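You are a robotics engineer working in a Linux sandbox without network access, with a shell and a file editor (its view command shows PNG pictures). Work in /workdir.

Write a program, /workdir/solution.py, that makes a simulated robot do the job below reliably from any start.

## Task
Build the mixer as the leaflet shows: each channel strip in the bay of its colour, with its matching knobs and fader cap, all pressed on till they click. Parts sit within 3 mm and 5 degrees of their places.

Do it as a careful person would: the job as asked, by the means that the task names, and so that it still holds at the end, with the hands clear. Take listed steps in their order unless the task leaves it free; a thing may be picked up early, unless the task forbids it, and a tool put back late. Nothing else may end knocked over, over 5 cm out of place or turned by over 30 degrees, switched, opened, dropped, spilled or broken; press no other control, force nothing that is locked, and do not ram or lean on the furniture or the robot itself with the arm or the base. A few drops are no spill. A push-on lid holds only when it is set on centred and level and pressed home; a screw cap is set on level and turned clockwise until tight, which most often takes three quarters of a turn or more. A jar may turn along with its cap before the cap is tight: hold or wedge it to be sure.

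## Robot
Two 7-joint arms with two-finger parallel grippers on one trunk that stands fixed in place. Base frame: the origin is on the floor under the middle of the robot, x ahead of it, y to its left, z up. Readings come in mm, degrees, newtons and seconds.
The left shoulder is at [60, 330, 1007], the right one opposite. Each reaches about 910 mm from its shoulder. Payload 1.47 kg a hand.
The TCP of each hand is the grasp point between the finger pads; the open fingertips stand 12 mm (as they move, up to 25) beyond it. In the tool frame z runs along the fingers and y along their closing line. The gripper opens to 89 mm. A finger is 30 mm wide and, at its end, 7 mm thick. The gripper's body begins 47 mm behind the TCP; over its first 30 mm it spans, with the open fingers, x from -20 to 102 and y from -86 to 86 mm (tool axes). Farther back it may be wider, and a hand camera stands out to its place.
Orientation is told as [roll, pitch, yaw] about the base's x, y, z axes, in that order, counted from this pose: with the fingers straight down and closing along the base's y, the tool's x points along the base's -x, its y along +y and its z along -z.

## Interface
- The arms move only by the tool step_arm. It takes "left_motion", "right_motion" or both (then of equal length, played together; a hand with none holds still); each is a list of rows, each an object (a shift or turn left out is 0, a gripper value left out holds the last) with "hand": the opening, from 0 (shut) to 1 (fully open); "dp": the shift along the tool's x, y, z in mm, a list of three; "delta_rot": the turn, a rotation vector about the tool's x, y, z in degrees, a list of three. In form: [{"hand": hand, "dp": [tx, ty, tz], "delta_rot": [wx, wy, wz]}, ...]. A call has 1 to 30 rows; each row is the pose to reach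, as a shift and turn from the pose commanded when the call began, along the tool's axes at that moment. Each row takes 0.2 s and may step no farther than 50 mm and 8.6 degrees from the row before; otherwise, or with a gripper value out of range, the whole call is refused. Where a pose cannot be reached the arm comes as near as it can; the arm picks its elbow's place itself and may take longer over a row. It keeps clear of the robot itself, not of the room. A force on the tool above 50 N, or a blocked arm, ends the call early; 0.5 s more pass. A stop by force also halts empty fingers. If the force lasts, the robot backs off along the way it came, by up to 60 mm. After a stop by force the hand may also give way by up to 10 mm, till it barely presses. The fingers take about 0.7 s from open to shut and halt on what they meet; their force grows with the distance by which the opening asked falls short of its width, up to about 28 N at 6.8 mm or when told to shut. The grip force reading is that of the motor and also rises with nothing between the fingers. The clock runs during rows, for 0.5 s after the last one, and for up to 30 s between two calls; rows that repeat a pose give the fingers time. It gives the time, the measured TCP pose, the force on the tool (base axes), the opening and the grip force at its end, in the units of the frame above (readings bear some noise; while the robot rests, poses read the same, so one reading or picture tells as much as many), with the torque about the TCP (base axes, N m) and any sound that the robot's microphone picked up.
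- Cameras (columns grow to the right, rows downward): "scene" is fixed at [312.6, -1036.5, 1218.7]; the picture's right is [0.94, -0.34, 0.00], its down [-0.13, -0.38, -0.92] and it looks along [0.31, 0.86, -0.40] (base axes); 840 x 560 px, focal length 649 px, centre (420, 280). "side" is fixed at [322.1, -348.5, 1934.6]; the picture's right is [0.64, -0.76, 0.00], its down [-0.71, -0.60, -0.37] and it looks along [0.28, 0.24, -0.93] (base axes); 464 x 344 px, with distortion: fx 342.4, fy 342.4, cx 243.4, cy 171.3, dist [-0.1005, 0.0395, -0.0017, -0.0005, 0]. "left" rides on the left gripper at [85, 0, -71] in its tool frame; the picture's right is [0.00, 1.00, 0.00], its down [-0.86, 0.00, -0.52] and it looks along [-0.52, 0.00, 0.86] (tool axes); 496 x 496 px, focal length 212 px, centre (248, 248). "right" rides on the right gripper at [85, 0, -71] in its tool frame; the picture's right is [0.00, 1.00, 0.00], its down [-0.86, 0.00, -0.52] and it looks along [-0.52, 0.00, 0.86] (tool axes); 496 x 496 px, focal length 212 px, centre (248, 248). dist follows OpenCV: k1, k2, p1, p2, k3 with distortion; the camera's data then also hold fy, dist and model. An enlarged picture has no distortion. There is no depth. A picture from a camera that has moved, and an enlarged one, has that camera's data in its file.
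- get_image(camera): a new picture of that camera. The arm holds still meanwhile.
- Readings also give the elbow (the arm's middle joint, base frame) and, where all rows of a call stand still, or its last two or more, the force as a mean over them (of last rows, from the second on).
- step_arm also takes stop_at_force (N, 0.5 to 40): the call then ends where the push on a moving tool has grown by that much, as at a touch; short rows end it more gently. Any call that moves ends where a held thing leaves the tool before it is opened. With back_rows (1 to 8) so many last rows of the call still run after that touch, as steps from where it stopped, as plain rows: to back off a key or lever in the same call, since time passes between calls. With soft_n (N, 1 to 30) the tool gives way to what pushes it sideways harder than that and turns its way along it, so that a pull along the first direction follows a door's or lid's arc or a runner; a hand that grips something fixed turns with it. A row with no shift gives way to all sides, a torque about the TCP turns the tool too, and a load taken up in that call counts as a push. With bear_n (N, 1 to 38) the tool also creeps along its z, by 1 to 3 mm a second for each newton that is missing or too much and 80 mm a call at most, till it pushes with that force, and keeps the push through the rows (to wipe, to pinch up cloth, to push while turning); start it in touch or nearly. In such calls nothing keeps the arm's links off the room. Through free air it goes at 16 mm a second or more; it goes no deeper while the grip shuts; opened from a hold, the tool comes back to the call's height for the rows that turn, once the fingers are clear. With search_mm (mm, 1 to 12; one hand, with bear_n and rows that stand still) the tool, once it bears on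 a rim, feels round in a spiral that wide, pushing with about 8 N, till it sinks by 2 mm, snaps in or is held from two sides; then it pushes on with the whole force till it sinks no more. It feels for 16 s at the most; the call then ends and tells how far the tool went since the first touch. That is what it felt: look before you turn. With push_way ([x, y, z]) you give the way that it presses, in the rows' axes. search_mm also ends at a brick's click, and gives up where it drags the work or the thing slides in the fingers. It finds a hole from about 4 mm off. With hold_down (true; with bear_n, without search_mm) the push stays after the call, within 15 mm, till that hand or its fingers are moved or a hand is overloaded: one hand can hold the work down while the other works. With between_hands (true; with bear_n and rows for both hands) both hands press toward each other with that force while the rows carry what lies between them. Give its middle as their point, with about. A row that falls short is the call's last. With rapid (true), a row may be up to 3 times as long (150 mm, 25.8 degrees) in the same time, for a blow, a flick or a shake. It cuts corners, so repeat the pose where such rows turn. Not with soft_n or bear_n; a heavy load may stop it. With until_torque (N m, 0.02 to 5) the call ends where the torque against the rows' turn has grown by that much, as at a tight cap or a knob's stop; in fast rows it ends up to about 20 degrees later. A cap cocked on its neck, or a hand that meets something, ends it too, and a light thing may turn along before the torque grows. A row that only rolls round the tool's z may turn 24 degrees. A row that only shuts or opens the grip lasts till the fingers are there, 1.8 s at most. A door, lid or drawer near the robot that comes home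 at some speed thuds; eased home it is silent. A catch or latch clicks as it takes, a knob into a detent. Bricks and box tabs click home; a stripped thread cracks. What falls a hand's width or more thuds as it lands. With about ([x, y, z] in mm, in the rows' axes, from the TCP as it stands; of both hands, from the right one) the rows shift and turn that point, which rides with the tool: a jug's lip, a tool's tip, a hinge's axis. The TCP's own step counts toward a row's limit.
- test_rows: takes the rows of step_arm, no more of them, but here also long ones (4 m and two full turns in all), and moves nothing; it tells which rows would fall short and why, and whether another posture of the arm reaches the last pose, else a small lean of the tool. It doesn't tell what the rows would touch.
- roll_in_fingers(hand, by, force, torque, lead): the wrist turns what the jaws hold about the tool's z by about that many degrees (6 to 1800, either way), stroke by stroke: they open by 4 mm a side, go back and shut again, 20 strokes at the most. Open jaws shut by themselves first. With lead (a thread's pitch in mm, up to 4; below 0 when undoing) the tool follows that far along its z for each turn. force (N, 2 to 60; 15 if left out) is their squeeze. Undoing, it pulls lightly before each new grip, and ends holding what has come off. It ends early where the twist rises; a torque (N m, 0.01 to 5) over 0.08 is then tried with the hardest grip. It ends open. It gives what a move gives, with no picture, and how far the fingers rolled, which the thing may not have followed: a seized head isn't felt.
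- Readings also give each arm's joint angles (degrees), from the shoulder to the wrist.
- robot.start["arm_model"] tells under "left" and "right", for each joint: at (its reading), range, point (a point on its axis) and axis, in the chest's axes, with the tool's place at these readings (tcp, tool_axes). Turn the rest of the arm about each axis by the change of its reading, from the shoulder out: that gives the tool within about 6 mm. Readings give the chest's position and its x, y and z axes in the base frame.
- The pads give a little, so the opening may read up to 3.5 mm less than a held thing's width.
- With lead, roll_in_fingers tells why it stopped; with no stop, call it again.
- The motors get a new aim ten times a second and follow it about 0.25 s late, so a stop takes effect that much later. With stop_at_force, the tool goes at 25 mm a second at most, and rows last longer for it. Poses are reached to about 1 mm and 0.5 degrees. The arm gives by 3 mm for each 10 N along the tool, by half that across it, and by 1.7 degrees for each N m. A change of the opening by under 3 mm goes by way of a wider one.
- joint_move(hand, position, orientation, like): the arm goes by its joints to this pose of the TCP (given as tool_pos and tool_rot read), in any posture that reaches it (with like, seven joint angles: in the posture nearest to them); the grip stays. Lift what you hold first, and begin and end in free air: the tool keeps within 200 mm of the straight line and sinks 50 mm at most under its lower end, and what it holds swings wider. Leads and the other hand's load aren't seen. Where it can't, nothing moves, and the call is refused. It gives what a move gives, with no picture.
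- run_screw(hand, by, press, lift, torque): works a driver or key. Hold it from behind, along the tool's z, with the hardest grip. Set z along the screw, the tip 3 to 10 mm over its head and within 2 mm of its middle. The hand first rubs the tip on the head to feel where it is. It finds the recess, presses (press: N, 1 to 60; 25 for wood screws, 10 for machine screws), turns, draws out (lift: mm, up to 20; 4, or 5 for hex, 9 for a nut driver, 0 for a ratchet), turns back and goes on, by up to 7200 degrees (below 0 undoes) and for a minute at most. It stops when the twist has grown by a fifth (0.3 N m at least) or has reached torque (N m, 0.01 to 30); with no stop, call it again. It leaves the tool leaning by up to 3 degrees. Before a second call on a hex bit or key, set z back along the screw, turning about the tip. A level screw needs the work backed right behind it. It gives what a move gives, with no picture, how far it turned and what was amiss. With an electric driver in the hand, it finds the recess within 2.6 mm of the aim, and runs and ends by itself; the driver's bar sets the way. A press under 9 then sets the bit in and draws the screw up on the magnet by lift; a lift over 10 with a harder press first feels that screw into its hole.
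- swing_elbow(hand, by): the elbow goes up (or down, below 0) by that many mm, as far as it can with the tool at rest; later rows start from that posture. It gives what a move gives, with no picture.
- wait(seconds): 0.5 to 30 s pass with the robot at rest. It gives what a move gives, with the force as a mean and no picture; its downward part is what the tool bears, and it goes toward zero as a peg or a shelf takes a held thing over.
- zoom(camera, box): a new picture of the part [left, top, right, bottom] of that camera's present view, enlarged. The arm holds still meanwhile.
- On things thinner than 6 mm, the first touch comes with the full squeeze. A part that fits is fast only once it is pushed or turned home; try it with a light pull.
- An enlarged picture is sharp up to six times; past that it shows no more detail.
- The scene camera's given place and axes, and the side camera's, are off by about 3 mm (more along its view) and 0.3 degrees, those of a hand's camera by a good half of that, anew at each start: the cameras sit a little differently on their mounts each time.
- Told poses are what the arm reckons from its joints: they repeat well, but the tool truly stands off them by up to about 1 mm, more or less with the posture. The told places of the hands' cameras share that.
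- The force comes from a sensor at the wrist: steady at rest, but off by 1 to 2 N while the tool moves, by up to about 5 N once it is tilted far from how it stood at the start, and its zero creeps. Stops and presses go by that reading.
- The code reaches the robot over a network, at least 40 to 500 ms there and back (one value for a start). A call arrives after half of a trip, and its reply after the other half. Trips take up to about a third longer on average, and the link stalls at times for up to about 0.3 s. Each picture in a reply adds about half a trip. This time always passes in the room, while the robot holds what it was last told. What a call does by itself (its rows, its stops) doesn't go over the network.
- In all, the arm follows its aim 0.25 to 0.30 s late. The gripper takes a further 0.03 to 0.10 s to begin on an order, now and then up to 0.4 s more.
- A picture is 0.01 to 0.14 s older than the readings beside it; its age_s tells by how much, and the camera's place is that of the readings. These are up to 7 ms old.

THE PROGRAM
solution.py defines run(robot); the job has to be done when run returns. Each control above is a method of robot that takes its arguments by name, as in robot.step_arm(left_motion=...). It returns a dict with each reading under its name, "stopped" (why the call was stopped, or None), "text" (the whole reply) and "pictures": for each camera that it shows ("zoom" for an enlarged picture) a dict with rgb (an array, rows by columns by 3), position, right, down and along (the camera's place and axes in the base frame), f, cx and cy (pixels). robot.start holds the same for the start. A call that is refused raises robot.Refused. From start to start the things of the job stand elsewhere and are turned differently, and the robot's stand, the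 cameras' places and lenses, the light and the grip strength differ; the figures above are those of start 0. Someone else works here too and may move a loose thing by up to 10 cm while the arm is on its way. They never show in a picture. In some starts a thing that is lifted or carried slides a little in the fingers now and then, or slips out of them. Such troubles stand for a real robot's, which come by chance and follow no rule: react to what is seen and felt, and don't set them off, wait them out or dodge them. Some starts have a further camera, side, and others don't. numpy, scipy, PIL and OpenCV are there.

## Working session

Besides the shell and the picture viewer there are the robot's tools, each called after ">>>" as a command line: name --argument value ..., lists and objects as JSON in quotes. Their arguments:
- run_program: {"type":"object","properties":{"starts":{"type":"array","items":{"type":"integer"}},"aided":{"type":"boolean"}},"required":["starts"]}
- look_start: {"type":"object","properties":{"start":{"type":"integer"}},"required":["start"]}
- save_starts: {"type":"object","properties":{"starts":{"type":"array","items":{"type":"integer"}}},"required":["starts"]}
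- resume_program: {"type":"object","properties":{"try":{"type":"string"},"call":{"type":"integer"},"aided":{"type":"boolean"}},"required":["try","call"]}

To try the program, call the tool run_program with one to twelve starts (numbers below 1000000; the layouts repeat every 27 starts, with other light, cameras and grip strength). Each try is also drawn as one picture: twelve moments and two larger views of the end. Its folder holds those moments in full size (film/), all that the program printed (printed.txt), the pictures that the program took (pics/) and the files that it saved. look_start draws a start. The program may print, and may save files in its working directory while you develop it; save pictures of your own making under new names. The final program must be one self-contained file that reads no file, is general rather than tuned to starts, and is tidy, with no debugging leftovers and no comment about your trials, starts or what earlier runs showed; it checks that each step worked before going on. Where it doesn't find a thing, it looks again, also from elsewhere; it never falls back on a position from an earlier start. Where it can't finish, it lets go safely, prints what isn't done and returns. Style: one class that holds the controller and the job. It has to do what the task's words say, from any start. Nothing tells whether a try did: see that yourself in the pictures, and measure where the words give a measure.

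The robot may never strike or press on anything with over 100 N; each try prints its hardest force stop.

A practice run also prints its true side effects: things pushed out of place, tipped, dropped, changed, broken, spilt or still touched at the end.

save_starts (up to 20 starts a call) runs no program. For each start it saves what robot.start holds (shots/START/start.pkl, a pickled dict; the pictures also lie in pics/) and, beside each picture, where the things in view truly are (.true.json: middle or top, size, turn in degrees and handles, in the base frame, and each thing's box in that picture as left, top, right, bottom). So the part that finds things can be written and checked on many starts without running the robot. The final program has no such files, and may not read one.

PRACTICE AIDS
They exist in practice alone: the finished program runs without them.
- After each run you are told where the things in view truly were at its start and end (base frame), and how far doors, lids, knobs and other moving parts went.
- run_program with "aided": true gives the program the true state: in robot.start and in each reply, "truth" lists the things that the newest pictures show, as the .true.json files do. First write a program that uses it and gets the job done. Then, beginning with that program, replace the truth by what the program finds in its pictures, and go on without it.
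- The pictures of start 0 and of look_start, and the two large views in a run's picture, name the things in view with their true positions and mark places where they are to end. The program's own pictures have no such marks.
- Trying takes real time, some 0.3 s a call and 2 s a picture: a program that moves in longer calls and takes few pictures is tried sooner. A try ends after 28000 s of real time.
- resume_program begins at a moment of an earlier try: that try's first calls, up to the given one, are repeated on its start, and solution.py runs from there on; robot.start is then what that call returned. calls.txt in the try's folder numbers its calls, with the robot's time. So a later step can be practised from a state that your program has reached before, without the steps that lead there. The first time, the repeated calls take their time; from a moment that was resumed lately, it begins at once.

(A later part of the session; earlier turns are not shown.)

>>> run_program --starts '[513,515,518,520,523,526,529,530,532,533,536,538]'

```text
start 513: the program ran to its end; ended at 1519 s after 853 calls; force stops 0; side effects: none; picture: runs/027_start513/film.png
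truly, at the start (base frame, mm): channel strip middle [629.0, 207.0, 793.0], turned -91.0 degrees; mixer knob middle [503.0, -516.0, 768.0], turned 104.0 degrees; mixer knob middle [606.0, -62.0, 768.0], turned -47.0 degrees; fader cap middle [662.0, -409.0, 774.0], turned 37.0 degrees; channel strip middle [652.0, 479.0, 789.0], turned 47.0 degrees; mixer knob middle [684.0, -323.0, 776.0], turned -26.0 degrees; mixer knob middle [759.0, -465.0, 768.0], turned 16.0 degrees; fader cap middle [665.0, -629.0, 766.0], turned -114.0 degrees; channel strip middle [628.0, 144.0, 793.0], turned -91.0 degrees; mixer knob middle [586.0, -449.0, 776.0], turned -137.0 degrees; mixer knob middle [529.0, -95.0, 768.0], turned -107.0 degrees; fader cap middle [611.0, -399.0, 774.0], turned 25.0 degrees; channel strip middle [632.0, 333.0, 793.0], turned -91.0 degrees; mixer knob middle [535.0, -445.0, 768.0], turned -86.0 degrees; mixer knob middle [580.0, -219.0, 768.0], turned 140.0 degrees; fader cap middle [658.0, -257.0, 774.0], turned -122.0 degrees
truly, at the end (base frame, mm): channel strip middle [740.0, 34.0, 793.0], turned -90.0 degrees; mixer knob middle [761.0, 34.0, 815.0], turned -89.0 degrees; mixer knob middle [798.0, 34.0, 815.0], turned -92.0 degrees; fader cap middle [700.0, 34.0, 815.0], turned 90.0 degrees; channel strip middle [740.0, -8.0, 793.0], turned -90.0 degrees; mixer knob middle [798.0, -8.0, 815.0], turned -90.0 degrees; mixer knob middle [761.0, -8.0, 815.0], turned -90.0 degrees; fader cap middle [700.0, -8.0, 815.0], turned -90.0 degrees; channel strip middle [740.0, -50.0, 793.0], turned -90.0 degrees; mixer knob middle [798.0, -50.0, 815.0], turned -91.0 degrees; mixer knob middle [761.0, -50.0, 815.0], turned -91.0 degrees; fader cap middle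 [700.0, -50.0, 815.0], turned 90.0 degrees; channel strip middle [740.0, -92.0, 793.0], turned -90.0 degrees; mixer knob middle [761.0, -92.0, 815.0], turned -92.0 degrees; mixer knob middle [798.0, -92.0, 815.0], turned -90.0 degrees; fader cap middle [700.0, -92.0, 815.0], turned -90.0 degrees
red strip: the part is not in the fingers as it should be
white front knob: the part is not in the fingers as it should be
white fader cap: the part is not in the fingers as it should be
The mixer is built.

start 515: the program ran to its end; ended at 1531 s after 796 calls; force stops 0; side effects: none; picture: runs/027_start515/film.png
truly, at the start (base frame, mm): channel strip middle [638.0, 152.0, 793.0], turned -92.0 degrees; mixer knob middle [768.0, -501.0, 768.0], turned 148.0 degrees; mixer knob middle [616.0, -575.0, 768.0], turned -170.0 degrees; fader cap middle [735.0, -347.0, 771.0], turned 39.0 degrees; channel strip middle [645.0, 371.0, 793.0], turned -109.0 degrees; mixer knob middle [572.0, -590.0, 768.0], turned -117.0 degrees; mixer knob middle [726.0, -587.0, 768.0], turned 72.0 degrees; fader cap middle [514.0, -496.0, 766.0], turned -169.0 degrees; channel strip middle [636.0, 89.0, 793.0], turned -92.0 degrees; mixer knob middle [558.0, -476.0, 776.0], turned -163.0 degrees; mixer knob middle [727.0, -281.0, 768.0], turned -54.0 degrees; fader cap middle [602.0, -234.0, 766.0], turned 159.0 degrees; channel strip middle [681.0, 276.0, 793.0], turned -95.0 degrees; mixer knob middle [865.0, -518.0, 768.0], turned -173.0 degrees; mixer knob middle [538.0, -166.0, 768.0], turned -145.0 degrees; fader cap middle [606.0, -19.0, 766.0], turned -156.0 degrees
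truly, at the end (base frame, mm): channel strip middle [740.0, -16.0, 793.0], turned -90.0 degrees; mixer knob middle [798.0, -16.0, 815.0], turned -89.0 degrees; mixer knob middle [761.0, -16.0, 815.0], turned -91.0 degrees; fader cap middle [700.0, -16.0, 815.0], turned 90.0 degrees; channel strip middle [740.0, -58.0, 793.0], turned -90.0 degrees; mixer knob middle [798.0, -58.0, 815.0], turned -92.0 degrees; mixer knob middle [761.0, -58.0, 815.0], turned -91.0 degrees; fader cap middle [700.0, -58.0, 815.0], turned -90.0 degrees; channel strip middle [740.0, -100.0, 793.0], turned -90.0 degrees; mixer knob middle [798.0, -100.0, 815.0], turned -89.0 degrees; mixer knob middle [761.0, -100.0, 815.0], turned -89.0 degrees; fader cap middle [700.0, -100.0, 815.0], turned 90.0 degrees; channel strip middle [740.0, -142.0, 793.0], turned -90.0 degrees; mixer knob middle [761.0, -142.0, 815.0], turned -90.0 degrees; mixer knob middle [798.0, -142.0, 815.0], turned -90.0 degrees; fader cap middle [700.0, -142.0, 815.0], turned -91.0 degrees
The mixer is built.

start 518: the program ran to its end; ended at 1509 s after 873 calls; force stops 0; side effects: none; picture: runs/027_start518/film.png
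truly, at the start (base frame, mm): channel strip middle [642.0, 212.0, 793.0], turned -90.0 degrees; mixer knob middle [529.0, -290.0, 768.0], turned 162.0 degrees; mixer knob middle [608.0, -437.0, 776.0], turned 161.0 degrees; fader cap middle [875.0, -475.0, 766.0], turned -59.0 degrees; channel strip middle [657.0, 453.0, 789.0], turned 88.0 degrees; mixer knob middle [635.0, -517.0, 768.0], turned -56.0 degrees; mixer knob middle [723.0, -528.0, 768.0], turned 163.0 degrees; fader cap middle [829.0, -473.0, 766.0], turned -153.0 degrees; channel strip middle [748.0, 137.0, 792.0], turned -104.0 degrees; mixer knob middle [596.0, -294.0, 776.0], turned 73.0 degrees; mixer knob middle [574.0, -564.0, 768.0], turned -122.0 degrees; fader cap middle [505.0, -372.0, 766.0], turned -1.0 degrees; channel strip middle [642.0, 338.0, 793.0], turned -90.0 degrees; mixer knob middle [537.0, -465.0, 768.0], turned 83.0 degrees; mixer knob middle [539.0, -136.0, 768.0], turned 167.0 degrees; fader cap middle [572.0, -46.0, 766.0], turned 116.0 degrees
truly, at the end (base frame, mm): channel strip middle [740.0, 34.0, 793.0], turned -90.0 degrees; mixer knob middle [761.0, 34.0, 815.0], turned -91.0 degrees; mixer knob middle [798.0, 34.0, 815.0], turned -90.0 degrees; fader cap middle [700.0, 34.0, 815.0], turned -90.0 degrees; channel strip middle [740.0, -8.0, 793.0], turned -90.0 degrees; mixer knob middle [761.0, -8.0, 815.0], turned -90.0 degrees; mixer knob middle [798.0, -8.0, 815.0], turned -88.0 degrees; fader cap middle [700.0, -8.0, 815.0], turned -90.0 degrees; channel strip middle [740.0, -50.0, 793.0], turned -90.0 degrees; mixer knob middle [798.0, -50.0, 815.0], turned -90.0 degrees; mixer knob middle [761.0, -50.0, 815.0], turned -89.0 degrees; fader cap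 middle [700.0, -50.0, 815.0], turned 90.0 degrees; channel strip middle [740.0, -92.0, 793.0], turned -90.0 degrees; mixer knob middle [761.0, -92.0, 815.0], turned -88.0 degrees; mixer knob middle [798.0, -92.0, 815.0], turned -88.0 degrees; fader cap middle [700.0, -92.0, 815.0], turned 90.0 degrees
yellow strip: the fingers met something
yellow strip: the fingers met something
green rear knob: the part is not in the fingers as it should be
blue front knob: the part is not in the fingers as it should be
The mixer is built.

start 520: the program ran to its end; ended at 1166 s after 717 calls; force stops 0; side effects: none; picture: runs/027_start520/film.png
truly, at the start (base frame, mm): channel strip middle [790.0, 175.0, 793.0], turned -85.0 degrees; mixer knob middle [628.0, -164.0, 768.0], turned 9.0 degrees; mixer knob middle [644.0, -112.0, 768.0], turned -95.0 degrees; fader cap middle [701.0, -476.0, 774.0], turned -75.0 degrees; channel strip middle [630.0, 461.0, 790.0], turned -126.0 degrees; mixer knob middle [760.0, -223.0, 768.0], turned -93.0 degrees; mixer knob middle [591.0, -377.0, 768.0], turned -97.0 degrees; fader cap middle [652.0, -216.0, 766.0], turned 99.0 degrees; channel strip middle [627.0, 12.0, 785.0], turned -162.0 degrees; mixer knob middle [722.0, -206.0, 768.0], turned 14.0 degrees; mixer knob middle [590.0, -104.0, 768.0], turned -103.0 degrees; fader cap middle [590.0, -463.0, 767.0], turned -22.0 degrees; channel strip middle [692.0, 338.0, 793.0], turned -90.0 degrees; mixer knob middle [579.0, -275.0, 768.0], turned 168.0 degrees; mixer knob middle [689.0, -539.0, 768.0], turned 14.0 degrees; fader cap middle [793.0, -294.0, 766.0], turned 61.0 degrees
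truly, at the end (base frame, mm): channel strip middle [790.0, 34.0, 793.0], turned -90.0 degrees; mixer knob middle [811.0, 34.0, 815.0], turned -89.0 degrees; mixer knob middle [848.0, 34.0, 815.0], turned -88.0 degrees; fader cap middle [750.0, 34.0, 815.0], turned -90.0 degrees; channel strip middle [790.0, -8.0, 793.0], turned -90.0 degrees; mixer knob middle [848.0, -8.0, 815.0], turned -90.0 degrees; mixer knob middle [811.0, -8.0, 815.0], turned -89.0 degrees; fader cap middle [750.0, -8.0, 815.0], turned 90.0 degrees; channel strip middle [790.0, -50.0, 793.0], turned -90.0 degrees; mixer knob middle [811.0, -50.0, 815.0], turned -89.0 degrees; mixer knob middle [848.0, -50.0, 815.0], turned -91.0 degrees; fader cap middle [750.0, -50.0, 814.0], turned 90.0 degrees; channel strip middle [790.0, -92.0, 793.0], turned -90.0 degrees; mixer knob middle [848.0, -92.0, 815.0], turned -89.0 degrees; mixer knob middle [811.0, -92.0, 815.0], turned -91.0 degrees; fader cap middle [750.0, -92.0, 815.0], turned 90.0 degrees
The mixer is built.

start 523: the program ran to its end; ended at 1072 s after 671 calls; force stops 0; side effects: none; picture: runs/027_start523/film.png
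truly, at the start (base frame, mm): channel strip middle [629.0, 230.0, 793.0], turned -92.0 degrees; mixer knob middle [532.0, -501.0, 768.0], turned 11.0 degrees; mixer knob middle [552.0, 7.0, 768.0], turned -32.0 degrees; fader cap middle [699.0, -579.0, 766.0], turned 5.0 degrees; channel strip middle [611.0, 499.0, 789.0], turned -48.0 degrees; mixer knob middle [595.0, 27.0, 768.0], turned -165.0 degrees; mixer knob middle [840.0, -484.0, 768.0], turned -14.0 degrees; fader cap middle [696.0, -222.0, 766.0], turned 63.0 degrees; channel strip middle [699.0, 146.0, 793.0], turned -93.0 degrees; mixer knob middle [595.0, -181.0, 768.0], turned 174.0 degrees; mixer knob middle [678.0, -320.0, 776.0], turned -152.0 degrees; fader cap middle [610.0, -530.0, 766.0], turned -110.0 degrees; channel strip middle [633.0, 356.0, 793.0], turned -92.0 degrees; mixer knob middle [671.0, -536.0, 768.0], turned -153.0 degrees; mixer knob middle [704.0, -418.0, 776.0], turned -146.0 degrees; fader cap middle [754.0, -485.0, 766.0], turned -83.0 degrees
truly, at the end (base frame, mm): channel strip middle [740.0, 34.0, 793.0], turned -90.0 degrees; mixer knob middle [761.0, 34.0, 815.0], turned -90.0 degrees; mixer knob middle [798.0, 34.0, 815.0], turned -88.0 degrees; fader cap middle [700.0, 34.0, 815.0], turned 89.0 degrees; channel strip middle [740.0, -8.0, 793.0], turned -90.0 degrees; mixer knob middle [798.0, -8.0, 815.0], turned -90.0 degrees; mixer knob middle [761.0, -8.0, 815.0], turned -91.0 degrees; fader cap middle [700.0, -8.0, 815.0], turned 89.0 degrees; channel strip middle [740.0, -50.0, 793.0], turned -90.0 degrees; mixer knob middle [761.0, -50.0, 815.0], turned -88.0 degrees; mixer knob middle [798.0, -50.0, 815.0], turned -90.0 degrees; fader cap middle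 [700.0, -50.0, 815.0], turned -90.0 degrees; channel strip middle [740.0, -92.0, 793.0], turned -90.0 degrees; mixer knob middle [761.0, -92.0, 815.0], turned -89.0 degrees; mixer knob middle [798.0, -92.0, 815.0], turned -90.0 degrees; fader cap middle [700.0, -92.0, 815.0], turned -90.0 degrees
The mixer is built.

start 526: the program ran to its end; ended at 1285 s after 778 calls; force stops 0; side effects: none; picture: runs/027_start526/film.png
truly, at the start (base frame, mm): channel strip middle [633.0, 156.0, 793.0], turned -87.0 degrees; mixer knob middle [797.0, -541.0, 768.0], turned -1.0 degrees; mixer knob middle [529.0, -448.0, 768.0], turned -32.0 degrees; fader cap middle [573.0, -258.0, 766.0], turned 109.0 degrees; channel strip middle [635.0, 418.0, 790.0], turned -132.0 degrees; mixer knob middle [706.0, -384.0, 776.0], turned -11.0 degrees; mixer knob middle [542.0, -640.0, 768.0], turned -28.0 degrees; fader cap middle [609.0, -316.0, 774.0], turned 32.0 degrees; channel strip middle [594.0, -18.0, 785.0], turned -11.0 degrees; mixer knob middle [596.0, -513.0, 776.0], turned 33.0 degrees; mixer knob middle [557.0, -131.0, 768.0], turned 130.0 degrees; fader cap middle [536.0, -196.0, 766.0], turned -74.0 degrees; channel strip middle [627.0, 282.0, 793.0], turned -87.0 degrees; mixer knob middle [634.0, -263.0, 768.0], turned -164.0 degrees; mixer knob middle [650.0, -566.0, 768.0], turned 175.0 degrees; fader cap middle [525.0, -594.0, 766.0], turned 7.0 degrees
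truly, at the end (base frame, mm): channel strip middle [740.0, -16.0, 793.0], turned -90.0 degrees; mixer knob middle [761.0, -16.0, 815.0], turned -91.0 degrees; mixer knob middle [798.0, -16.0, 815.0], turned -90.0 degrees; fader cap middle [700.0, -16.0, 815.0], turned 89.0 degrees; channel strip middle [740.0, -58.0, 793.0], turned -90.0 degrees; mixer knob middle [798.0, -58.0, 815.0], turned -89.0 degrees; mixer knob middle [761.0, -58.0, 815.0], turned -88.0 degrees; fader cap middle [700.0, -58.0, 815.0], turned 90.0 degrees; channel strip middle [740.0, -100.0, 793.0], turned -90.0 degrees; mixer knob middle [798.0, -100.0, 815.0], turned -91.0 degrees; mixer knob middle [761.0, -100.0, 815.0], turned -89.0 degrees; fader cap middle [700.0, -100.0, 814.0], turned -90.0 degrees; channel strip middle [740.0, -142.0, 793.0], turned -90.0 degrees; mixer knob middle [798.0, -142.0, 815.0], turned -89.0 degrees; mixer knob middle [761.0, -142.0, 815.0], turned -89.0 degrees; fader cap middle [700.0, -142.0, 814.0], turned 91.0 degrees
white rear knob: the part is no longer where it was
The mixer is built.

start 529: the program ran to its end; ended at 1136 s after 693 calls; force stops 0; side effects: none; picture: runs/027_start529/film.png
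truly, at the start (base frame, mm): channel strip middle [622.0, 140.0, 793.0], turned -86.0 degrees; mixer knob middle [568.0, -80.0, 768.0], turned -103.0 degrees; mixer knob middle [586.0, -150.0, 768.0], turned 15.0 degrees; fader cap middle [527.0, -451.0, 766.0], turned 60.0 degrees; channel strip middle [645.0, 488.0, 785.0], turned -62.0 degrees; mixer knob middle [564.0, -532.0, 776.0], turned -174.0 degrees; mixer knob middle [726.0, -528.0, 776.0], turned 61.0 degrees; fader cap middle [571.0, -372.0, 774.0], turned 129.0 degrees; channel strip middle [626.0, 78.0, 793.0], turned -86.0 degrees; mixer knob middle [744.0, -434.0, 768.0], turned -27.0 degrees; mixer knob middle [523.0, -385.0, 768.0], turned -17.0 degrees; fader cap middle [683.0, -446.0, 774.0], turned 60.0 degrees; channel strip middle [614.0, 266.0, 793.0], turned -86.0 degrees; mixer knob middle [616.0, -652.0, 768.0], turned 115.0 degrees; mixer knob middle [522.0, -349.0, 768.0], turned 58.0 degrees; fader cap middle [601.0, -235.0, 766.0], turned 65.0 degrees
truly, at the end (base frame, mm): channel strip middle [740.0, -16.0, 793.0], turned -90.0 degrees; mixer knob middle [761.0, -16.0, 815.0], turned -91.0 degrees; fader cap middle [700.0, -16.0, 815.0], turned 89.0 degrees; channel strip middle [740.0, -58.0, 793.0], turned -90.0 degrees; mixer knob middle [798.0, -58.0, 815.0], turned -91.0 degrees; mixer knob middle [761.0, -58.0, 815.0], turned -90.0 degrees; fader cap middle [700.0, -58.0, 815.0], turned 90.0 degrees; channel strip middle [740.0, -100.0, 793.0], turned -90.0 degrees; mixer knob middle [761.0, -100.0, 815.0], turned -90.0 degrees; mixer knob middle [798.0, -100.0, 815.0], turned -90.0 degrees; fader cap middle [700.0, -100.0, 815.0], turned 90.0 degrees; channel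 strip middle [740.0, -142.0, 793.0], turned -90.0 degrees; mixer knob middle [798.0, -142.0, 815.0], turned -89.0 degrees; mixer knob middle [761.0, -142.0, 815.0], turned -90.0 degrees; fader cap middle [700.0, -142.0, 815.0], turned 90.0 degrees; channel strip middle [740.0, -184.0, 793.0], turned -90.0 degrees
green front knob: the fingers met something
The mixer is built.

start 530: the program ran to its end; ended at 1632 s after 919 calls; force stops 0; side effects: none; picture: runs/027_start530/film.png
truly, at the start (base frame, mm): channel strip middle [693.0, 112.0, 793.0], turned 96.0 degrees; mixer knob middle [597.0, -235.0, 768.0], turned -48.0 degrees; mixer knob middle [608.0, -130.0, 768.0], turned 138.0 degrees; fader cap middle [742.0, -405.0, 766.0], turned 171.0 degrees; channel strip middle [580.0, 390.0, 793.0], turned -74.0 degrees; mixer knob middle [527.0, -318.0, 768.0], turned 151.0 degrees; mixer knob middle [551.0, -593.0, 768.0], turned 120.0 degrees; fader cap middle [599.0, -590.0, 766.0], turned -144.0 degrees; channel strip middle [565.0, -21.0, 785.0], turned -6.0 degrees; mixer knob middle [670.0, -566.0, 768.0], turned 176.0 degrees; mixer knob middle [916.0, -496.0, 768.0], turned 79.0 degrees; fader cap middle [681.0, -472.0, 774.0], turned 8.0 degrees; channel strip middle [618.0, 317.0, 793.0], turned -89.0 degrees; mixer knob middle [692.0, -247.0, 768.0], turned 109.0 degrees; mixer knob middle [696.0, -324.0, 776.0], turned -160.0 degrees; fader cap middle [693.0, -594.0, 766.0], turned 7.0 degrees
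truly, at the end (base frame, mm): channel strip middle [740.0, -16.0, 793.0], turned -90.0 degrees; mixer knob middle [798.0, -16.0, 815.0], turned -91.0 degrees; mixer knob middle [761.0, -16.0, 815.0], turned -90.0 degrees; fader cap middle [700.0, -16.0, 815.0], turned -91.0 degrees; channel strip middle [740.0, -58.0, 793.0], turned -90.0 degrees; mixer knob middle [761.0, -58.0, 815.0], turned -89.0 degrees; mixer knob middle [798.0, -58.0, 815.0], turned -89.0 degrees; fader cap middle [700.0, -58.0, 815.0], turned -90.0 degrees; channel strip middle [740.0, -100.0, 793.0], turned -90.0 degrees; mixer knob middle [798.0, -100.0, 815.0], turned -89.0 degrees; mixer knob middle [761.0, -100.0, 815.0], turned -89.0 degrees; fader cap middle [700.0, -100.0, 815.0], turned 90.0 degrees; channel strip middle [740.0, -142.0, 793.0], turned -90.0 degrees; mixer knob middle [761.0, -142.0, 815.0], turned -91.0 degrees; mixer knob middle [798.0, -142.0, 815.0], turned -90.0 degrees; fader cap middle [700.0, -142.0, 815.0], turned 91.0 degrees
red fader cap: the part does not click home
red fader cap: the part does not click home
red fader cap: the part is stuck
The mixer is built.

start 532: the program ran to its end; ended at 1461 s after 829 calls; force stops 0; side effects: none; picture: runs/027_start532/film.png
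truly, at the start (base frame, mm): channel strip middle [661.0, 191.0, 793.0], turned -91.0 degrees; mixer knob middle [611.0, -157.0, 768.0], turned -89.0 degrees; mixer knob middle [598.0, -385.0, 768.0], turned 92.0 degrees; fader cap middle [615.0, -37.0, 766.0], turned 167.0 degrees; channel strip middle [705.0, 462.0, 779.0], turned -86.0 degrees; mixer knob middle [899.0, -494.0, 768.0], turned 82.0 degrees; mixer knob middle [856.0, -493.0, 768.0], turned -111.0 degrees; fader cap middle [599.0, -338.0, 767.0], turned 177.0 degrees; channel strip middle [660.0, 128.0, 793.0], turned -91.0 degrees; mixer knob middle [756.0, -199.0, 768.0], turned -48.0 degrees; mixer knob middle [665.0, -343.0, 776.0], turned 134.0 degrees; fader cap middle [661.0, -557.0, 766.0], turned -157.0 degrees; channel strip middle [664.0, 317.0, 793.0], turned -91.0 degrees; mixer knob middle [769.0, -533.0, 768.0], turned -168.0 degrees; mixer knob middle [650.0, -75.0, 768.0], turned 180.0 degrees; fader cap middle [565.0, -360.0, 766.0], turned -152.0 degrees
truly, at the end (base frame, mm): channel strip middle [790.0, 34.0, 793.0], turned -90.0 degrees; mixer knob middle [848.0, 34.0, 815.0], turned -90.0 degrees; mixer knob middle [811.0, 34.0, 815.0], turned -89.0 degrees; fader cap middle [750.0, 34.0, 815.0], turned -90.0 degrees; channel strip middle [790.0, -8.0, 793.0], turned -90.0 degrees; mixer knob middle [811.0, -8.0, 815.0], turned -91.0 degrees; mixer knob middle [848.0, -8.0, 815.0], turned -90.0 degrees; fader cap middle [750.0, -8.0, 815.0], turned -90.0 degrees; channel strip middle [790.0, -50.0, 793.0], turned -90.0 degrees; mixer knob middle [811.0, -50.0, 815.0], turned -89.0 degrees; mixer knob middle [848.0, -50.0, 815.0], turned -88.0 degrees; fader cap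 middle [750.0, -50.0, 815.0], turned -90.0 degrees; channel strip middle [790.0, -92.0, 793.0], turned -90.0 degrees; mixer knob middle [848.0, -92.0, 815.0], turned -91.0 degrees; mixer knob middle [811.0, -92.0, 815.0], turned -88.0 degrees; fader cap middle [750.0, -92.0, 815.0], turned -90.0 degrees
The mixer is built.

start 533: the program ran to its end; ended at 1371 s after 884 calls; force stops 0; side effects: none; picture: runs/027_start533/film.png
truly, at the start (base frame, mm): channel strip middle [649.0, 198.0, 793.0], turned -90.0 degrees; mixer knob middle [537.0, -389.0, 768.0], turned 76.0 degrees; mixer knob middle [847.0, -483.0, 768.0], turned 81.0 degrees; fader cap middle [720.0, -211.0, 766.0], turned -127.0 degrees; channel strip middle [695.0, 353.0, 793.0], turned -59.0 degrees; mixer knob middle [525.0, -310.0, 768.0], turned -109.0 degrees; mixer knob middle [498.0, -218.0, 768.0], turned 25.0 degrees; fader cap middle [628.0, -273.0, 774.0], turned 149.0 degrees; channel strip middle [649.0, 124.0, 793.0], turned -100.0 degrees; mixer knob middle [594.0, -98.0, 768.0], turned 145.0 degrees; mixer knob middle [689.0, -379.0, 776.0], turned 43.0 degrees; fader cap middle [529.0, -62.0, 766.0], turned 150.0 degrees; channel strip middle [642.0, 506.0, 785.0], turned 64.0 degrees; mixer knob middle [534.0, -442.0, 768.0], turned 160.0 degrees; mixer knob middle [688.0, -577.0, 768.0], turned -44.0 degrees; fader cap middle [545.0, -132.0, 766.0], turned -33.0 degrees
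truly, at the end (base frame, mm): channel strip middle [740.0, 34.0, 793.0], turned -90.0 degrees; mixer knob middle [798.0, 34.0, 815.0], turned -90.0 degrees; mixer knob middle [761.0, 34.0, 815.0], turned -90.0 degrees; fader cap middle [700.0, 34.0, 815.0], turned -90.0 degrees; channel strip middle [740.0, -8.0, 793.0], turned -90.0 degrees; mixer knob middle [798.0, -8.0, 815.0], turned -91.0 degrees; mixer knob middle [761.0, -8.0, 815.0], turned -88.0 degrees; fader cap middle [700.0, -8.0, 815.0], turned 90.0 degrees; channel strip middle [740.0, -50.0, 793.0], turned -90.0 degrees; mixer knob middle [798.0, -50.0, 815.0], turned -89.0 degrees; mixer knob middle [761.0, -50.0, 815.0], turned -90.0 degrees; fader cap middle [700.0, -50.0, 815.0], turned 90.0 degrees; channel strip middle [740.0, -92.0, 793.0], turned -90.0 degrees; mixer knob middle [761.0, -92.0, 815.0], turned -90.0 degrees; mixer knob middle [798.0, -92.0, 815.0], turned -90.0 degrees; fader cap middle [700.0, -92.0, 815.0], turned -90.0 degrees
white rear knob: the part is no longer where it was
green front knob: the part is not in the fingers as it should be
white front knob: the part is no longer where it was
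white front knob: the part is no longer where it was
The mixer is built.

start 536: the program ran to its end; ended at 1745 s after 946 calls; force stops 0; side effects: none; picture: runs/027_start536/film.png
truly, at the start (base frame, mm): channel strip middle [673.0, 212.0, 793.0], turned -88.0 degrees; mixer knob middle [791.0, -287.0, 768.0], turned 8.0 degrees; mixer knob middle [564.0, -331.0, 768.0], turned 65.0 degrees; fader cap middle [622.0, -436.0, 774.0], turned 1.0 degrees; channel strip middle [710.0, 485.0, 785.0], turned 64.0 degrees; mixer knob middle [586.0, -196.0, 768.0], turned 81.0 degrees; mixer knob middle [730.0, -292.0, 776.0], turned 54.0 degrees; fader cap middle [786.0, -446.0, 771.0], turned 98.0 degrees; channel strip middle [614.0, 3.0, 785.0], turned -166.0 degrees; mixer knob middle [747.0, -212.0, 768.0], turned -49.0 degrees; mixer knob middle [797.0, -501.0, 768.0], turned -94.0 degrees; fader cap middle [637.0, -114.0, 766.0], turned -64.0 degrees; channel strip middle [584.0, 395.0, 793.0], turned 10.0 degrees; mixer knob middle [693.0, -540.0, 768.0], turned -12.0 degrees; mixer knob middle [683.0, -603.0, 768.0], turned -101.0 degrees; fader cap middle [693.0, -351.0, 774.0], turned -76.0 degrees
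truly, at the end (base frame, mm): channel strip middle [790.0, 34.0, 793.0], turned -90.0 degrees; mixer knob middle [811.0, 34.0, 815.0], turned -88.0 degrees; mixer knob middle [848.0, 34.0, 815.0], turned -89.0 degrees; fader cap middle [750.0, 34.0, 815.0], turned 90.0 degrees; channel strip middle [790.0, -8.0, 793.0], turned -90.0 degrees; mixer knob middle [811.0, -8.0, 815.0], turned -90.0 degrees; mixer knob middle [848.0, -8.0, 815.0], turned -90.0 degrees; fader cap middle [750.0, -8.0, 815.0], turned 90.0 degrees; channel strip middle [790.0, -50.0, 793.0], turned -90.0 degrees; mixer knob middle [848.0, -50.0, 815.0], turned -90.0 degrees; mixer knob middle [811.0, -50.0, 815.0], turned -91.0 degrees; fader cap middle [750.0, -50.0, 815.0], turned -90.0 degrees; channel strip middle [790.0, -92.0, 793.0], turned -90.0 degrees; mixer knob middle [811.0, -92.0, 815.0], turned -89.0 degrees; mixer knob middle [848.0, -92.0, 815.0], turned -91.0 degrees; fader cap middle [750.0, -92.0, 815.0], turned -90.0 degrees
While looking for a white part: the place is out of the left arm's reach
green strip: the part is not in the fingers as it should be
Not done: white fader cap.

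start 538: the program ran to its end; ended at 1204 s after 712 calls; force stops 0; side effects: none; picture: runs/027_start538/film.png
truly, at the start (base frame, mm): channel strip middle [619.0, 252.0, 793.0], turned -88.0 degrees; mixer knob middle [603.0, -267.0, 776.0], turned -157.0 degrees; mixer knob middle [617.0, -213.0, 768.0], turned -166.0 degrees; fader cap middle [697.0, -227.0, 766.0], turned 79.0 degrees; channel strip middle [633.0, 511.0, 790.0], turned -164.0 degrees; mixer knob middle [549.0, -536.0, 768.0], turned 139.0 degrees; mixer knob middle [750.0, -325.0, 768.0], turned -44.0 degrees; fader cap middle [550.0, -278.0, 772.0], turned 116.0 degrees; channel strip middle [621.0, 190.0, 793.0], turned -88.0 degrees; mixer knob middle [574.0, -152.0, 768.0], turned -51.0 degrees; mixer knob middle [653.0, -298.0, 776.0], turned -153.0 degrees; fader cap middle [577.0, -66.0, 766.0], turned 38.0 degrees; channel strip middle [615.0, 378.0, 793.0], turned -88.0 degrees; mixer knob middle [682.0, -553.0, 768.0], turned 117.0 degrees; mixer knob middle [642.0, -425.0, 776.0], turned -76.0 degrees; fader cap middle [594.0, 105.0, 766.0], turned -179.0 degrees
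truly, at the end (base frame, mm): channel strip middle [740.0, 34.0, 793.0], turned -90.0 degrees; mixer knob middle [798.0, 34.0, 815.0], turned -91.0 degrees; mixer knob middle [761.0, 34.0, 815.0], turned -90.0 degrees; fader cap middle [700.0, 34.0, 815.0], turned 89.0 degrees; channel strip middle [740.0, -8.0, 793.0], turned -90.0 degrees; mixer knob middle [798.0, -8.0, 815.0], turned -90.0 degrees; mixer knob middle [761.0, -8.0, 815.0], turned -88.0 degrees; fader cap middle [700.0, -8.0, 815.0], turned 90.0 degrees; channel strip middle [740.0, -50.0, 793.0], turned -90.0 degrees; mixer knob middle [798.0, -50.0, 815.0], turned -90.0 degrees; mixer knob middle [761.0, -50.0, 815.0], turned -91.0 degrees; fader cap middle [700.0, -50.0, 815.0], turned 89.0 degrees; channel strip middle [740.0, -92.0, 793.0], turned -90.0 degrees; mixer knob middle [761.0, -92.0, 815.0], turned -89.0 degrees; mixer knob middle [798.0, -92.0, 815.0], turned -88.0 degrees; fader cap middle [700.0, -92.0, 815.0], turned 89.0 degrees
blue rear knob: the part is not in the fingers as it should be
The mixer is built.
```

```bash
cd /workdir; cp solution.py my/solution_027.py; ls runs/027_start536 runs/027_start536/film; ls runs/027_start536/pics | wc -l; ls runs/027_start536/pics | head -70 | tr '\n' ' '; echo; ls runs/027_start536/pics | tail -30 | tr '\n' ' '
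```

```text
runs/027_start536:
calls.txt
film
film.png
pics
printed.txt
solution.py

runs/027_start536/film:
00_0s.png
01_50s.png
02_104s.png
03_177s.png
04_277s.png
05_429s.png
06_590s.png
07_772s.png
08_954s.png
09_1175s.png
10_1447s.png
11_1745s.png
356
000_left.json 000_left.png 000_right.json 000_right.png 000_scene.json 000_scene.png 000_side.json 000_side.png 007_right.json 007_right.png 010_right.json 010_right.png 014_right.json 014_right.png 018_right.json 018_right.png 022_right.json 022_right.png 025_right.json 025_right.png 029_right.json 029_right.png 036_left.json 036_left.png 039_left.json 039_left.png 044_left.json 044_left.png 047_left.json 047_left.png 051_left.json 051_left.png 055_zoom.json 055_zoom.png 059_zoom.json 059_zoom.png 063_zoom.json 063_zoom.png 066_zoom.json 066_zoom.png 070_zoom.json 070_zoom.png 074_zoom.json 074_zoom.png 078_zoom.json 078_zoom.png 081_zoom.json 081_zoom.png 085_zoom.json 085_zoom.png 089_zoom.json 089_zoom.png 095_zoom.json 095_zoom.png 098_zoom.json 098_zoom.png 1002_left.json 1002_left.png 1005_left.json 1005_left.png 1008_left.json 1008_left.png 102_zoom.json 102_zoom.png 105_zoom.json 105_zoom.png 109_zoom.json 109_zoom.png 112_zoom.json 112_zoom.png 
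949_right.json 949_right.png 954_left.json 954_left.png 957_left.json 957_left.png 960_left.json 960_left.png 963_left.json 963_left.png 966_left.json 966_left.png 971_right.json 971_right.png 974_right.json 974_right.png 977_right.json 977_right.png 981_right.json 981_right.png 984_right.json 984_right.png 987_right.json 987_right.png 990_right.json 990_right.png 995_left.json 995_left.png 999_left.json 999_left.png 
```

View /workdir/runs/027_start536/film.png

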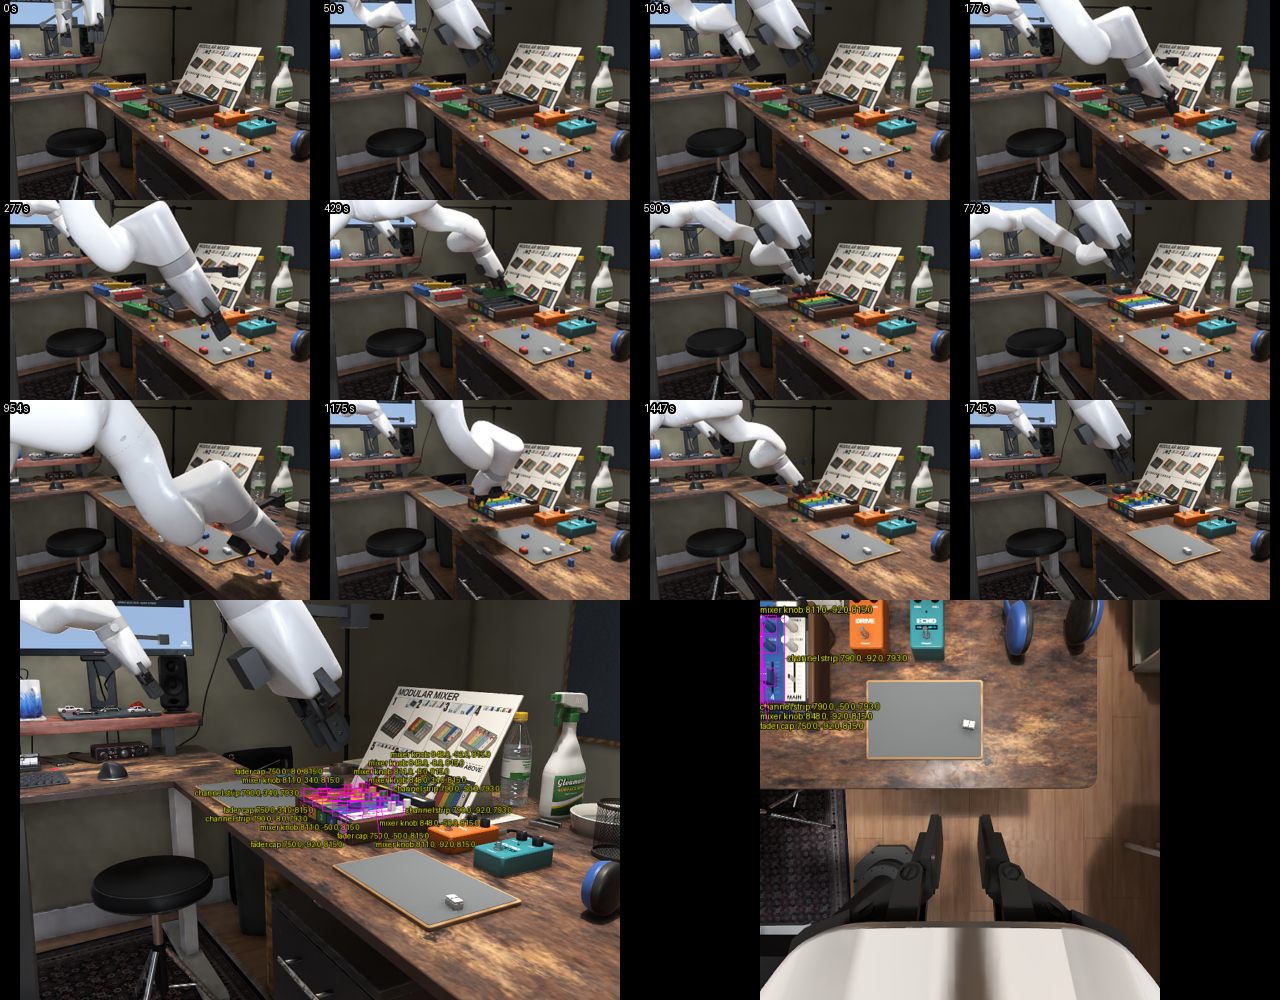

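```bash
cd /workdir; cat my/lib.py; cat src/20_views.py; cat runs/027_start536/pics/971_right.json; sed -n 1,12p runs/027_start536/calls.txt; tail -5 runs/027_start536/calls.txt
```

```text
import glob,pickle,time,sys,os
for _f in sorted(glob.glob('/workdir/src/[0-7]*.py')): exec(compile(open(_f).read(),_f,'exec'))
np.set_printoptions(suppress=True,precision=2,linewidth=170)
from data import load,sheet
def lean(axis): return np.degrees(np.arccos(np.clip(axis[2], -1, 1)))
TOLD=np.linalg.inv(pose())  # set below
def told_mount():
    s=pickle.load(open('/workdir/shots/0/start.pkl','rb'))
    tool=pose(s['left_tool_pos'],Rotation.from_euler('xyz',s['left_tool_rot'],degrees=True).as_matrix()@TOOL_DOWN)
    return np.linalg.inv(tool)@lens_of(s['pictures']['left'])
def mk(l,corr=np.eye(4),desk=0):
    p=l[3]; v=Record(rgb=p['rgb'],f=p['f'],centre=np.array([p['cx'],p['cy']])-.5,tool=raised(l[2],-desk),lens=raised(lens_of(p)@corr,-desk),opening=88.8,hand=l[1],tag=l[0],truth=l[4])
    v.free=unblocked(v); return v
def scene(run):
    L,T=load(run); f=run+'/cal.pkl'
    if not os.path.exists(f):
        C={}
        for h in('left','right'):
            corr,pts=calibrate([mk(l) for l in L if l[0]=='survey' and l[1]==h]); C[h]=(corr,commonest(pts[:,2],2))
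            print(run,h,len(pts),corr[:3,3],turn_of(corr[:3,:3]),round(C[h][1],2))
        pickle.dump(C,open(f,'wb'))
    C=pickle.load(open(f,'rb'))
    return [mk(l,*C[l[1]]) for l in L],T
RUNS=sorted(glob.glob('/workdir/runs/01[01]*'))
def overlay(model,view,P,colour=None,crop=None,size=240,gamma=.75):
    lv,ac,w,off,st=[a[0] for a in match_edges(model,P[None],view,edge_image(view,colour),0.8,colour,())]
    uv=project(view,lv+P[:3,3]); im=(255*(view.rgb/255.)**gamma).astype(np.uint8); o=np.zeros(2); k=size/im.shape[1]
    if crop:
        r=int(crop*view.f/np.linalg.norm(P[:3,3]-view.lens[:3,3])); o=np.clip(project(view,P[:3,3]).astype(int)-r,0,max(0,496-2*r)); im=im[o[1]:o[1]+2*r,o[0]:o[0]+2*r]; k=size/im.shape[1]
    im=cv2.resize(im,(size,size),interpolation=cv2.INTER_CUBIC if k>1 else cv2.INTER_AREA)
    for p,ww,s,d in zip(uv,w,st,off):
        if ww>0: cv2.circle(im,tuple(int(a) for a in ((p-o+.5)*k-.5)*16),20,(0,255,255) if s/(1+(d/.4)**2)>.4 else (255,0,255),-1,cv2.LINE_AA,4)
    return im
def colour_at(v,P):
    uv=project(v,P).astype(int); sub=v.rgb[uv[1]-25:uv[1]+25,uv[0]-25:uv[0]+25]
    return max(HUES,key=lambda c:likeness(Record(rgb=sub),c).mean())
def pairs():
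    for r in RUNS:
        V,T=scene(r); C=[v for v in V if v.tag=='close']
        for a,b in zip(C[::2],C[1::2]):
            P=np.array(a.truth['centre'])-[0,0,760]
            yield r[-9:],[a,b],a.truth,P,colour_at(a,P)
def tips(kind,P,yaw=0):
    if kind=='strip':
        return [pose(P+[0,0,dz]+yawed(yaw)@[dx,0,0],yawed(yaw+a)@turn(t)) for t in[(0,0,0),(0,6,0),(0,-6,0),(20,0,0),(-20,0,0),(85,0,0),(-85,0,0)] for a in(0,180) for dz in(-6,4) for dx in(-8,8)]
def parts_of(r):
    V,T=scene(r); S=[v for v in V if v.tag=='survey']; P=[Record(kind='frame',pose=pickle.load(open(r+'/frame.pkl','rb')))]
    for t in T:
        c=np.array(t['centre'])-[0,0,760]
        if 'strip' in t['name']: P.append(Record(kind='strip',pose=pose(c-[0,0,8],yawed(t['yaw']+90))))
        else: P.append(Record(kind='knob' if 'knob' in t['name'] else 'cap',pose=pose(c,yawed(t['yaw']+90))))
    return S,P
def arm_of(hand,s=None):
    s=s or pickle.load(open('/workdir/shots/0/start.pkl','rb')); told=s['arm_model'][hand]
    chest = pose(np.array(s['chest position'])-[0,0,760], np.array(s['chest axes']).T)
    tool=pose(np.array(s[hand+'_tool_pos'])-[0,0,760],Rotation.from_euler('xyz',s[hand+'_tool_rot'],degrees=True).as_matrix()@TOOL_DOWN)
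    return Record(failed=[],hand=hand,side=SIDES[hand],joints=np.array(told['at']), limits=np.array(told['range']), tool=tool,points=apply(chest, told['point']), axes=unit(np.array(told['axis'])) @ chest[:3, :3].T)
def dev(run):
    D=pickle.load(open(glob.glob(f'/workdir/runs/{run}*')[-1]+'/dev.pkl','rb')) if not os.path.isdir(run) else pickle.load(open(run+'/dev.pkl','rb'))
    return Record(**D)
def vw(D,i):
    v=D.views[i]
    if v.free is None: v.rgb=cv2.imdecode(v.rgb,1); v.free=unblocked(v)
    return v
def plan_at(D,n): return pickle.loads([p for k,p in D.plans if k<=n][-1])


# ---------------------------------------------------------------- pictures

def lens_of(picture):
    return pose(picture['position'], np.column_stack([picture[k] for k in ('right', 'down', 'along')]))


def project(view, points):
    local = (np.asarray(points, float) - view.lens[:3, 3]) @ view.lens[:3, :3]
    return local[..., :2] / np.maximum(local[..., 2:], 1) * view.f + view.centre


def rays(view, pixels):
    flat = (np.asarray(pixels, float) - view.centre) / view.f
    return unit(np.concatenate([flat, np.ones_like(flat[..., :1])], -1) @ view.lens[:3, :3].T)


def hidden(eye, points, boxes):
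    """Whether one of the boxes lies between the eye and each point."""
    way = points - eye + 1e-9
    result = np.zeros(way.shape[:-1], bool)
    for low, high in boxes:
        first, second = (low - eye) / way, (high - eye) / way
        enter, leave = np.minimum(first, second).max(-1), np.maximum(first, second).min(-1)
        result |= (enter < leave) & (enter < 0.997) & (enter > 0)
    return result


def behind_gripper(view, points, margin):
    boxes = [(np.subtract(low, margin), np.add(high, margin)) for low, high in gripper_boxes(view.opening)]
    inward = np.linalg.inv(view.tool)
    return hidden(apply(inward, view.lens[:3, 3]), apply(inward, points), boxes[:11])


def unblocked(view):
    """Mask of the pixels that the gripper does not cover."""
    height, width = view.rgb.shape[:2]
    pixels = np.stack(np.meshgrid(np.arange(2, width, 4), np.arange(2, height, 4)), -1)
    free = ~behind_gripper(view, view.lens[:3, 3] + 400 * rays(view, pixels), 3)
    return cv2.resize(free.astype(np.uint8), (width, height), interpolation=cv2.INTER_NEAREST)


def calibrate(views):
    """Correction of the camera's told pose, and the desk's level, from points that several views show."""
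    sift = cv2.SIFT_create(1500, contrastThreshold=0.015)
    features = [sift.detectAndCompute(cv2.cvtColor(view.rgb, cv2.COLOR_RGB2GRAY), unblocked(view))
                for view in views]
    sights = []
    for first, second in itertools.combinations(range(len(views)), 2):
        for best, other in cv2.BFMatcher().knnMatch(features[first][1], features[second][1], 2):
            if best.distance < 0.75 * other.distance:
                sights.append([(index, *features[index][0][key].pt)
                               for index, key in ((first, best.queryIdx), (second, best.trainIdx))])
    sights = np.array(sights)
    lenses = np.array([view.lens for view in views])[sights[..., 0].astype(int)]
    flat = (sights[..., 1:] - 0.25 - views[0].centre) / views[0].f
    local = unit(np.concatenate([flat, np.ones_like(flat[..., :1])], -1))

    def meet(change):
        moved = lenses @ pose(change[:3], turn(change[3:]))
        ways = np.einsum('nkij,nkj->nki', moved[..., :3, :3], local)
        normal, base = np.cross(ways[:, 0], ways[:, 1]), moved[:, 1, :3, 3] - moved[:, 0, :3, 3]
        spread = np.linalg.norm(normal, axis=1) + 1e-9
        depth = np.sum(np.cross(base, ways[:, 1]) * normal, 1) / spread ** 2
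        miss = np.sum(normal * base, 1) / spread / np.maximum(depth, 100) * views[0].f
        return miss, moved[:, 0, :3, 3] + depth[:, None] * ways[:, 0], (spread > 0.15) & (depth > 100)

    def residuals(change, on_desk):
        miss, points, _ = meet(change)
        softened = 0.4 * np.sign(miss) * np.sqrt(np.log1p((miss / 0.4) ** 2))
        level = points[on_desk, 2].mean() if np.any(on_desk) else 0
        return np.r_[softened[usable], change / np.repeat([4, 0.3], 3), level / 0.7]

    miss, _, usable = meet(np.zeros(6))
    usable &= np.abs(miss) < 6
    change, on_desk = np.zeros(6), []
    for _ in range(2):
        change = least_squares(residuals, change, args=(on_desk,)).x
        miss, points, _ = meet(change)
        on_desk = usable & (np.abs(miss) < 0.7) & (np.abs(points[:, 1]) < 450) & (np.abs(points[:, 2]) < 12)
        level = commonest(points[on_desk, 2], 2) if on_desk.any() else 0.0
        on_desk &= np.abs(points[:, 2] - level) < 3
    return pose(change[:3], turn(change[3:])), level


def commonest(values, width):
    """The middle of the densest cluster of values."""
    near = np.abs(values[:, None] - values[::5]) < width
    return np.median(values[near[:, near.sum(0).argmax()]])


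def disc(radius):
    return cv2.getStructuringElement(cv2.MORPH_ELLIPSE, (2 * int(radius) + 1,) * 2)


def hsv_of(rgb):
    hue, saturation, value = cv2.split(cv2.cvtColor(rgb.astype(np.float32) / 255, cv2.COLOR_RGB2HSV))
    return (hue + 60) % 360 - 60, saturation, value


def likeness(view, colour):
    """How much each pixel looks like a part's colour, from 0 to 1."""
    smooth = cv2.GaussianBlur(view.rgb, (0, 0), 0.8)
    hue, saturation, value = hsv_of(smooth)
    if colour not in HUES:
        brightness = np.log((smooth.min(2) / 255 + 0.02) / np.median(value[view.free > 0]))
        return np.clip((brightness + 0.5) / 1.5, 0, 1) * np.clip((0.33 - saturation) / 0.12, 0, 1)
    low, high, least = HUES[colour]
    return np.clip(np.minimum(hue - low, high - hue) / 4 + 0.5, 0, 1) * np.clip(3 * saturation / least - 2, 0, 1)


# ---------------------------------------------------------------- maps of the desk

def cell_of(points):
    """Row and column of the map cells under points."""
    cells = np.rint((np.asarray(points)[..., :2] - MAP_CORNER) / CELL).astype(int)
    return tuple(np.moveaxis(np.clip(cells, 0, np.subtract(MAP_SHAPE, 1)), -1, 0))


def place_of(rows, columns):
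    return np.stack([rows, columns], -1) * CELL + MAP_CORNER


def from_above(view, image, height):
    """An image of the view, laid on the map as it would lie on a level plane."""
    plane = np.array([[0, CELL, MAP_CORNER[0]], [CELL, 0, MAP_CORNER[1]], [0, 0, height], [0, 0, 1]])
    camera = np.array([[view.f, 0, view.centre[0]], [0, view.f, view.centre[1]], [0, 0, 1]])
    return cv2.warpPerspective(image, camera @ np.linalg.inv(view.lens)[:3] @ plane, MAP_SHAPE[::-1],
                               flags=cv2.INTER_LINEAR | cv2.WARP_INVERSE_MAP)


def votes(views, images, height):
    """For each map cell at a height: the sum of the views' images there, and how many views show it."""
    total = sum(from_above(view, np.dstack([image * view.free, view.free]).astype(np.float32), height)
                for view, image in zip(views, images))
    return total[..., 0], total[..., 1]


def blobs(views, colour, height, widths, lengths, within=1):
    """Patches of a colour and size at a height, within a mask on the map, with how clearly each stands out."""
    total, seen = votes(views, [likeness(view, colour) for view in views], height)
    share = cv2.GaussianBlur(total / np.maximum(seen, 1.5), (0, 0), widths[0] / 6 / CELL) * within
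    found = []
    for level in np.arange(0.2, 0.9, 0.05):
        _, labels, stats, _ = cv2.connectedComponentsWithStats((share > level).astype(np.uint8))
        for label in np.flatnonzero(stats[:, cv2.CC_STAT_AREA] * CELL ** 2 > 0.7 * widths[0] * lengths[0])[1:]:
            left, top, columns, rows, area = stats[label]
            places = place_of(*np.nonzero(labels[top:top + rows, left:left + columns] == label))
            spread, axes = np.linalg.eigh(np.cov(places.T))
            width, length = np.sqrt(12 * np.abs(spread))
            if not (widths[0] < width < widths[1] and lengths[0] < length < lengths[1]
                    and area * CELL ** 2 > 0.75 * width * length):
                continue
            place = np.append(places.mean(0) + np.array([top, left]) * CELL, height)
            same = [blob for blob in found if np.linalg.norm(blob.place - place) < lengths[1] / 3]
            if same:
                same[0].clarity += 1
            else:
                found.append(Record(colour=colour, place=place, yaw=bearing(axes[:, 1]), clarity=1))
    return found
{"position": [599.3, -597.1, 1062.1], "right": [-0.0, -1.0, 0.0005], "down": [-1.0, 0.0, 0.0002], "along": [-0.0002, -0.0005, -1.0], "f": 212.0, "cx": 248.0, "cy": 248.0, "age_s": 0.076}1 4.6 s joint_move
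2 6.1 s step_arm
3 9.8 s joint_move
4 12.0 s step_arm
5 12.4 s get_image
6 14.6 s joint_move
7 16.1 s step_arm
8 16.4 s get_image
9 20.1 s joint_move
10 21.5 s step_arm
11 21.9 s get_image
12 25.4 s joint_move
942 1738.0 s get_image
943 1740.4 s joint_move
944 1742.0 s step_arm
945 1743.1 s joint_move
946 1744.6 s step_arm
```

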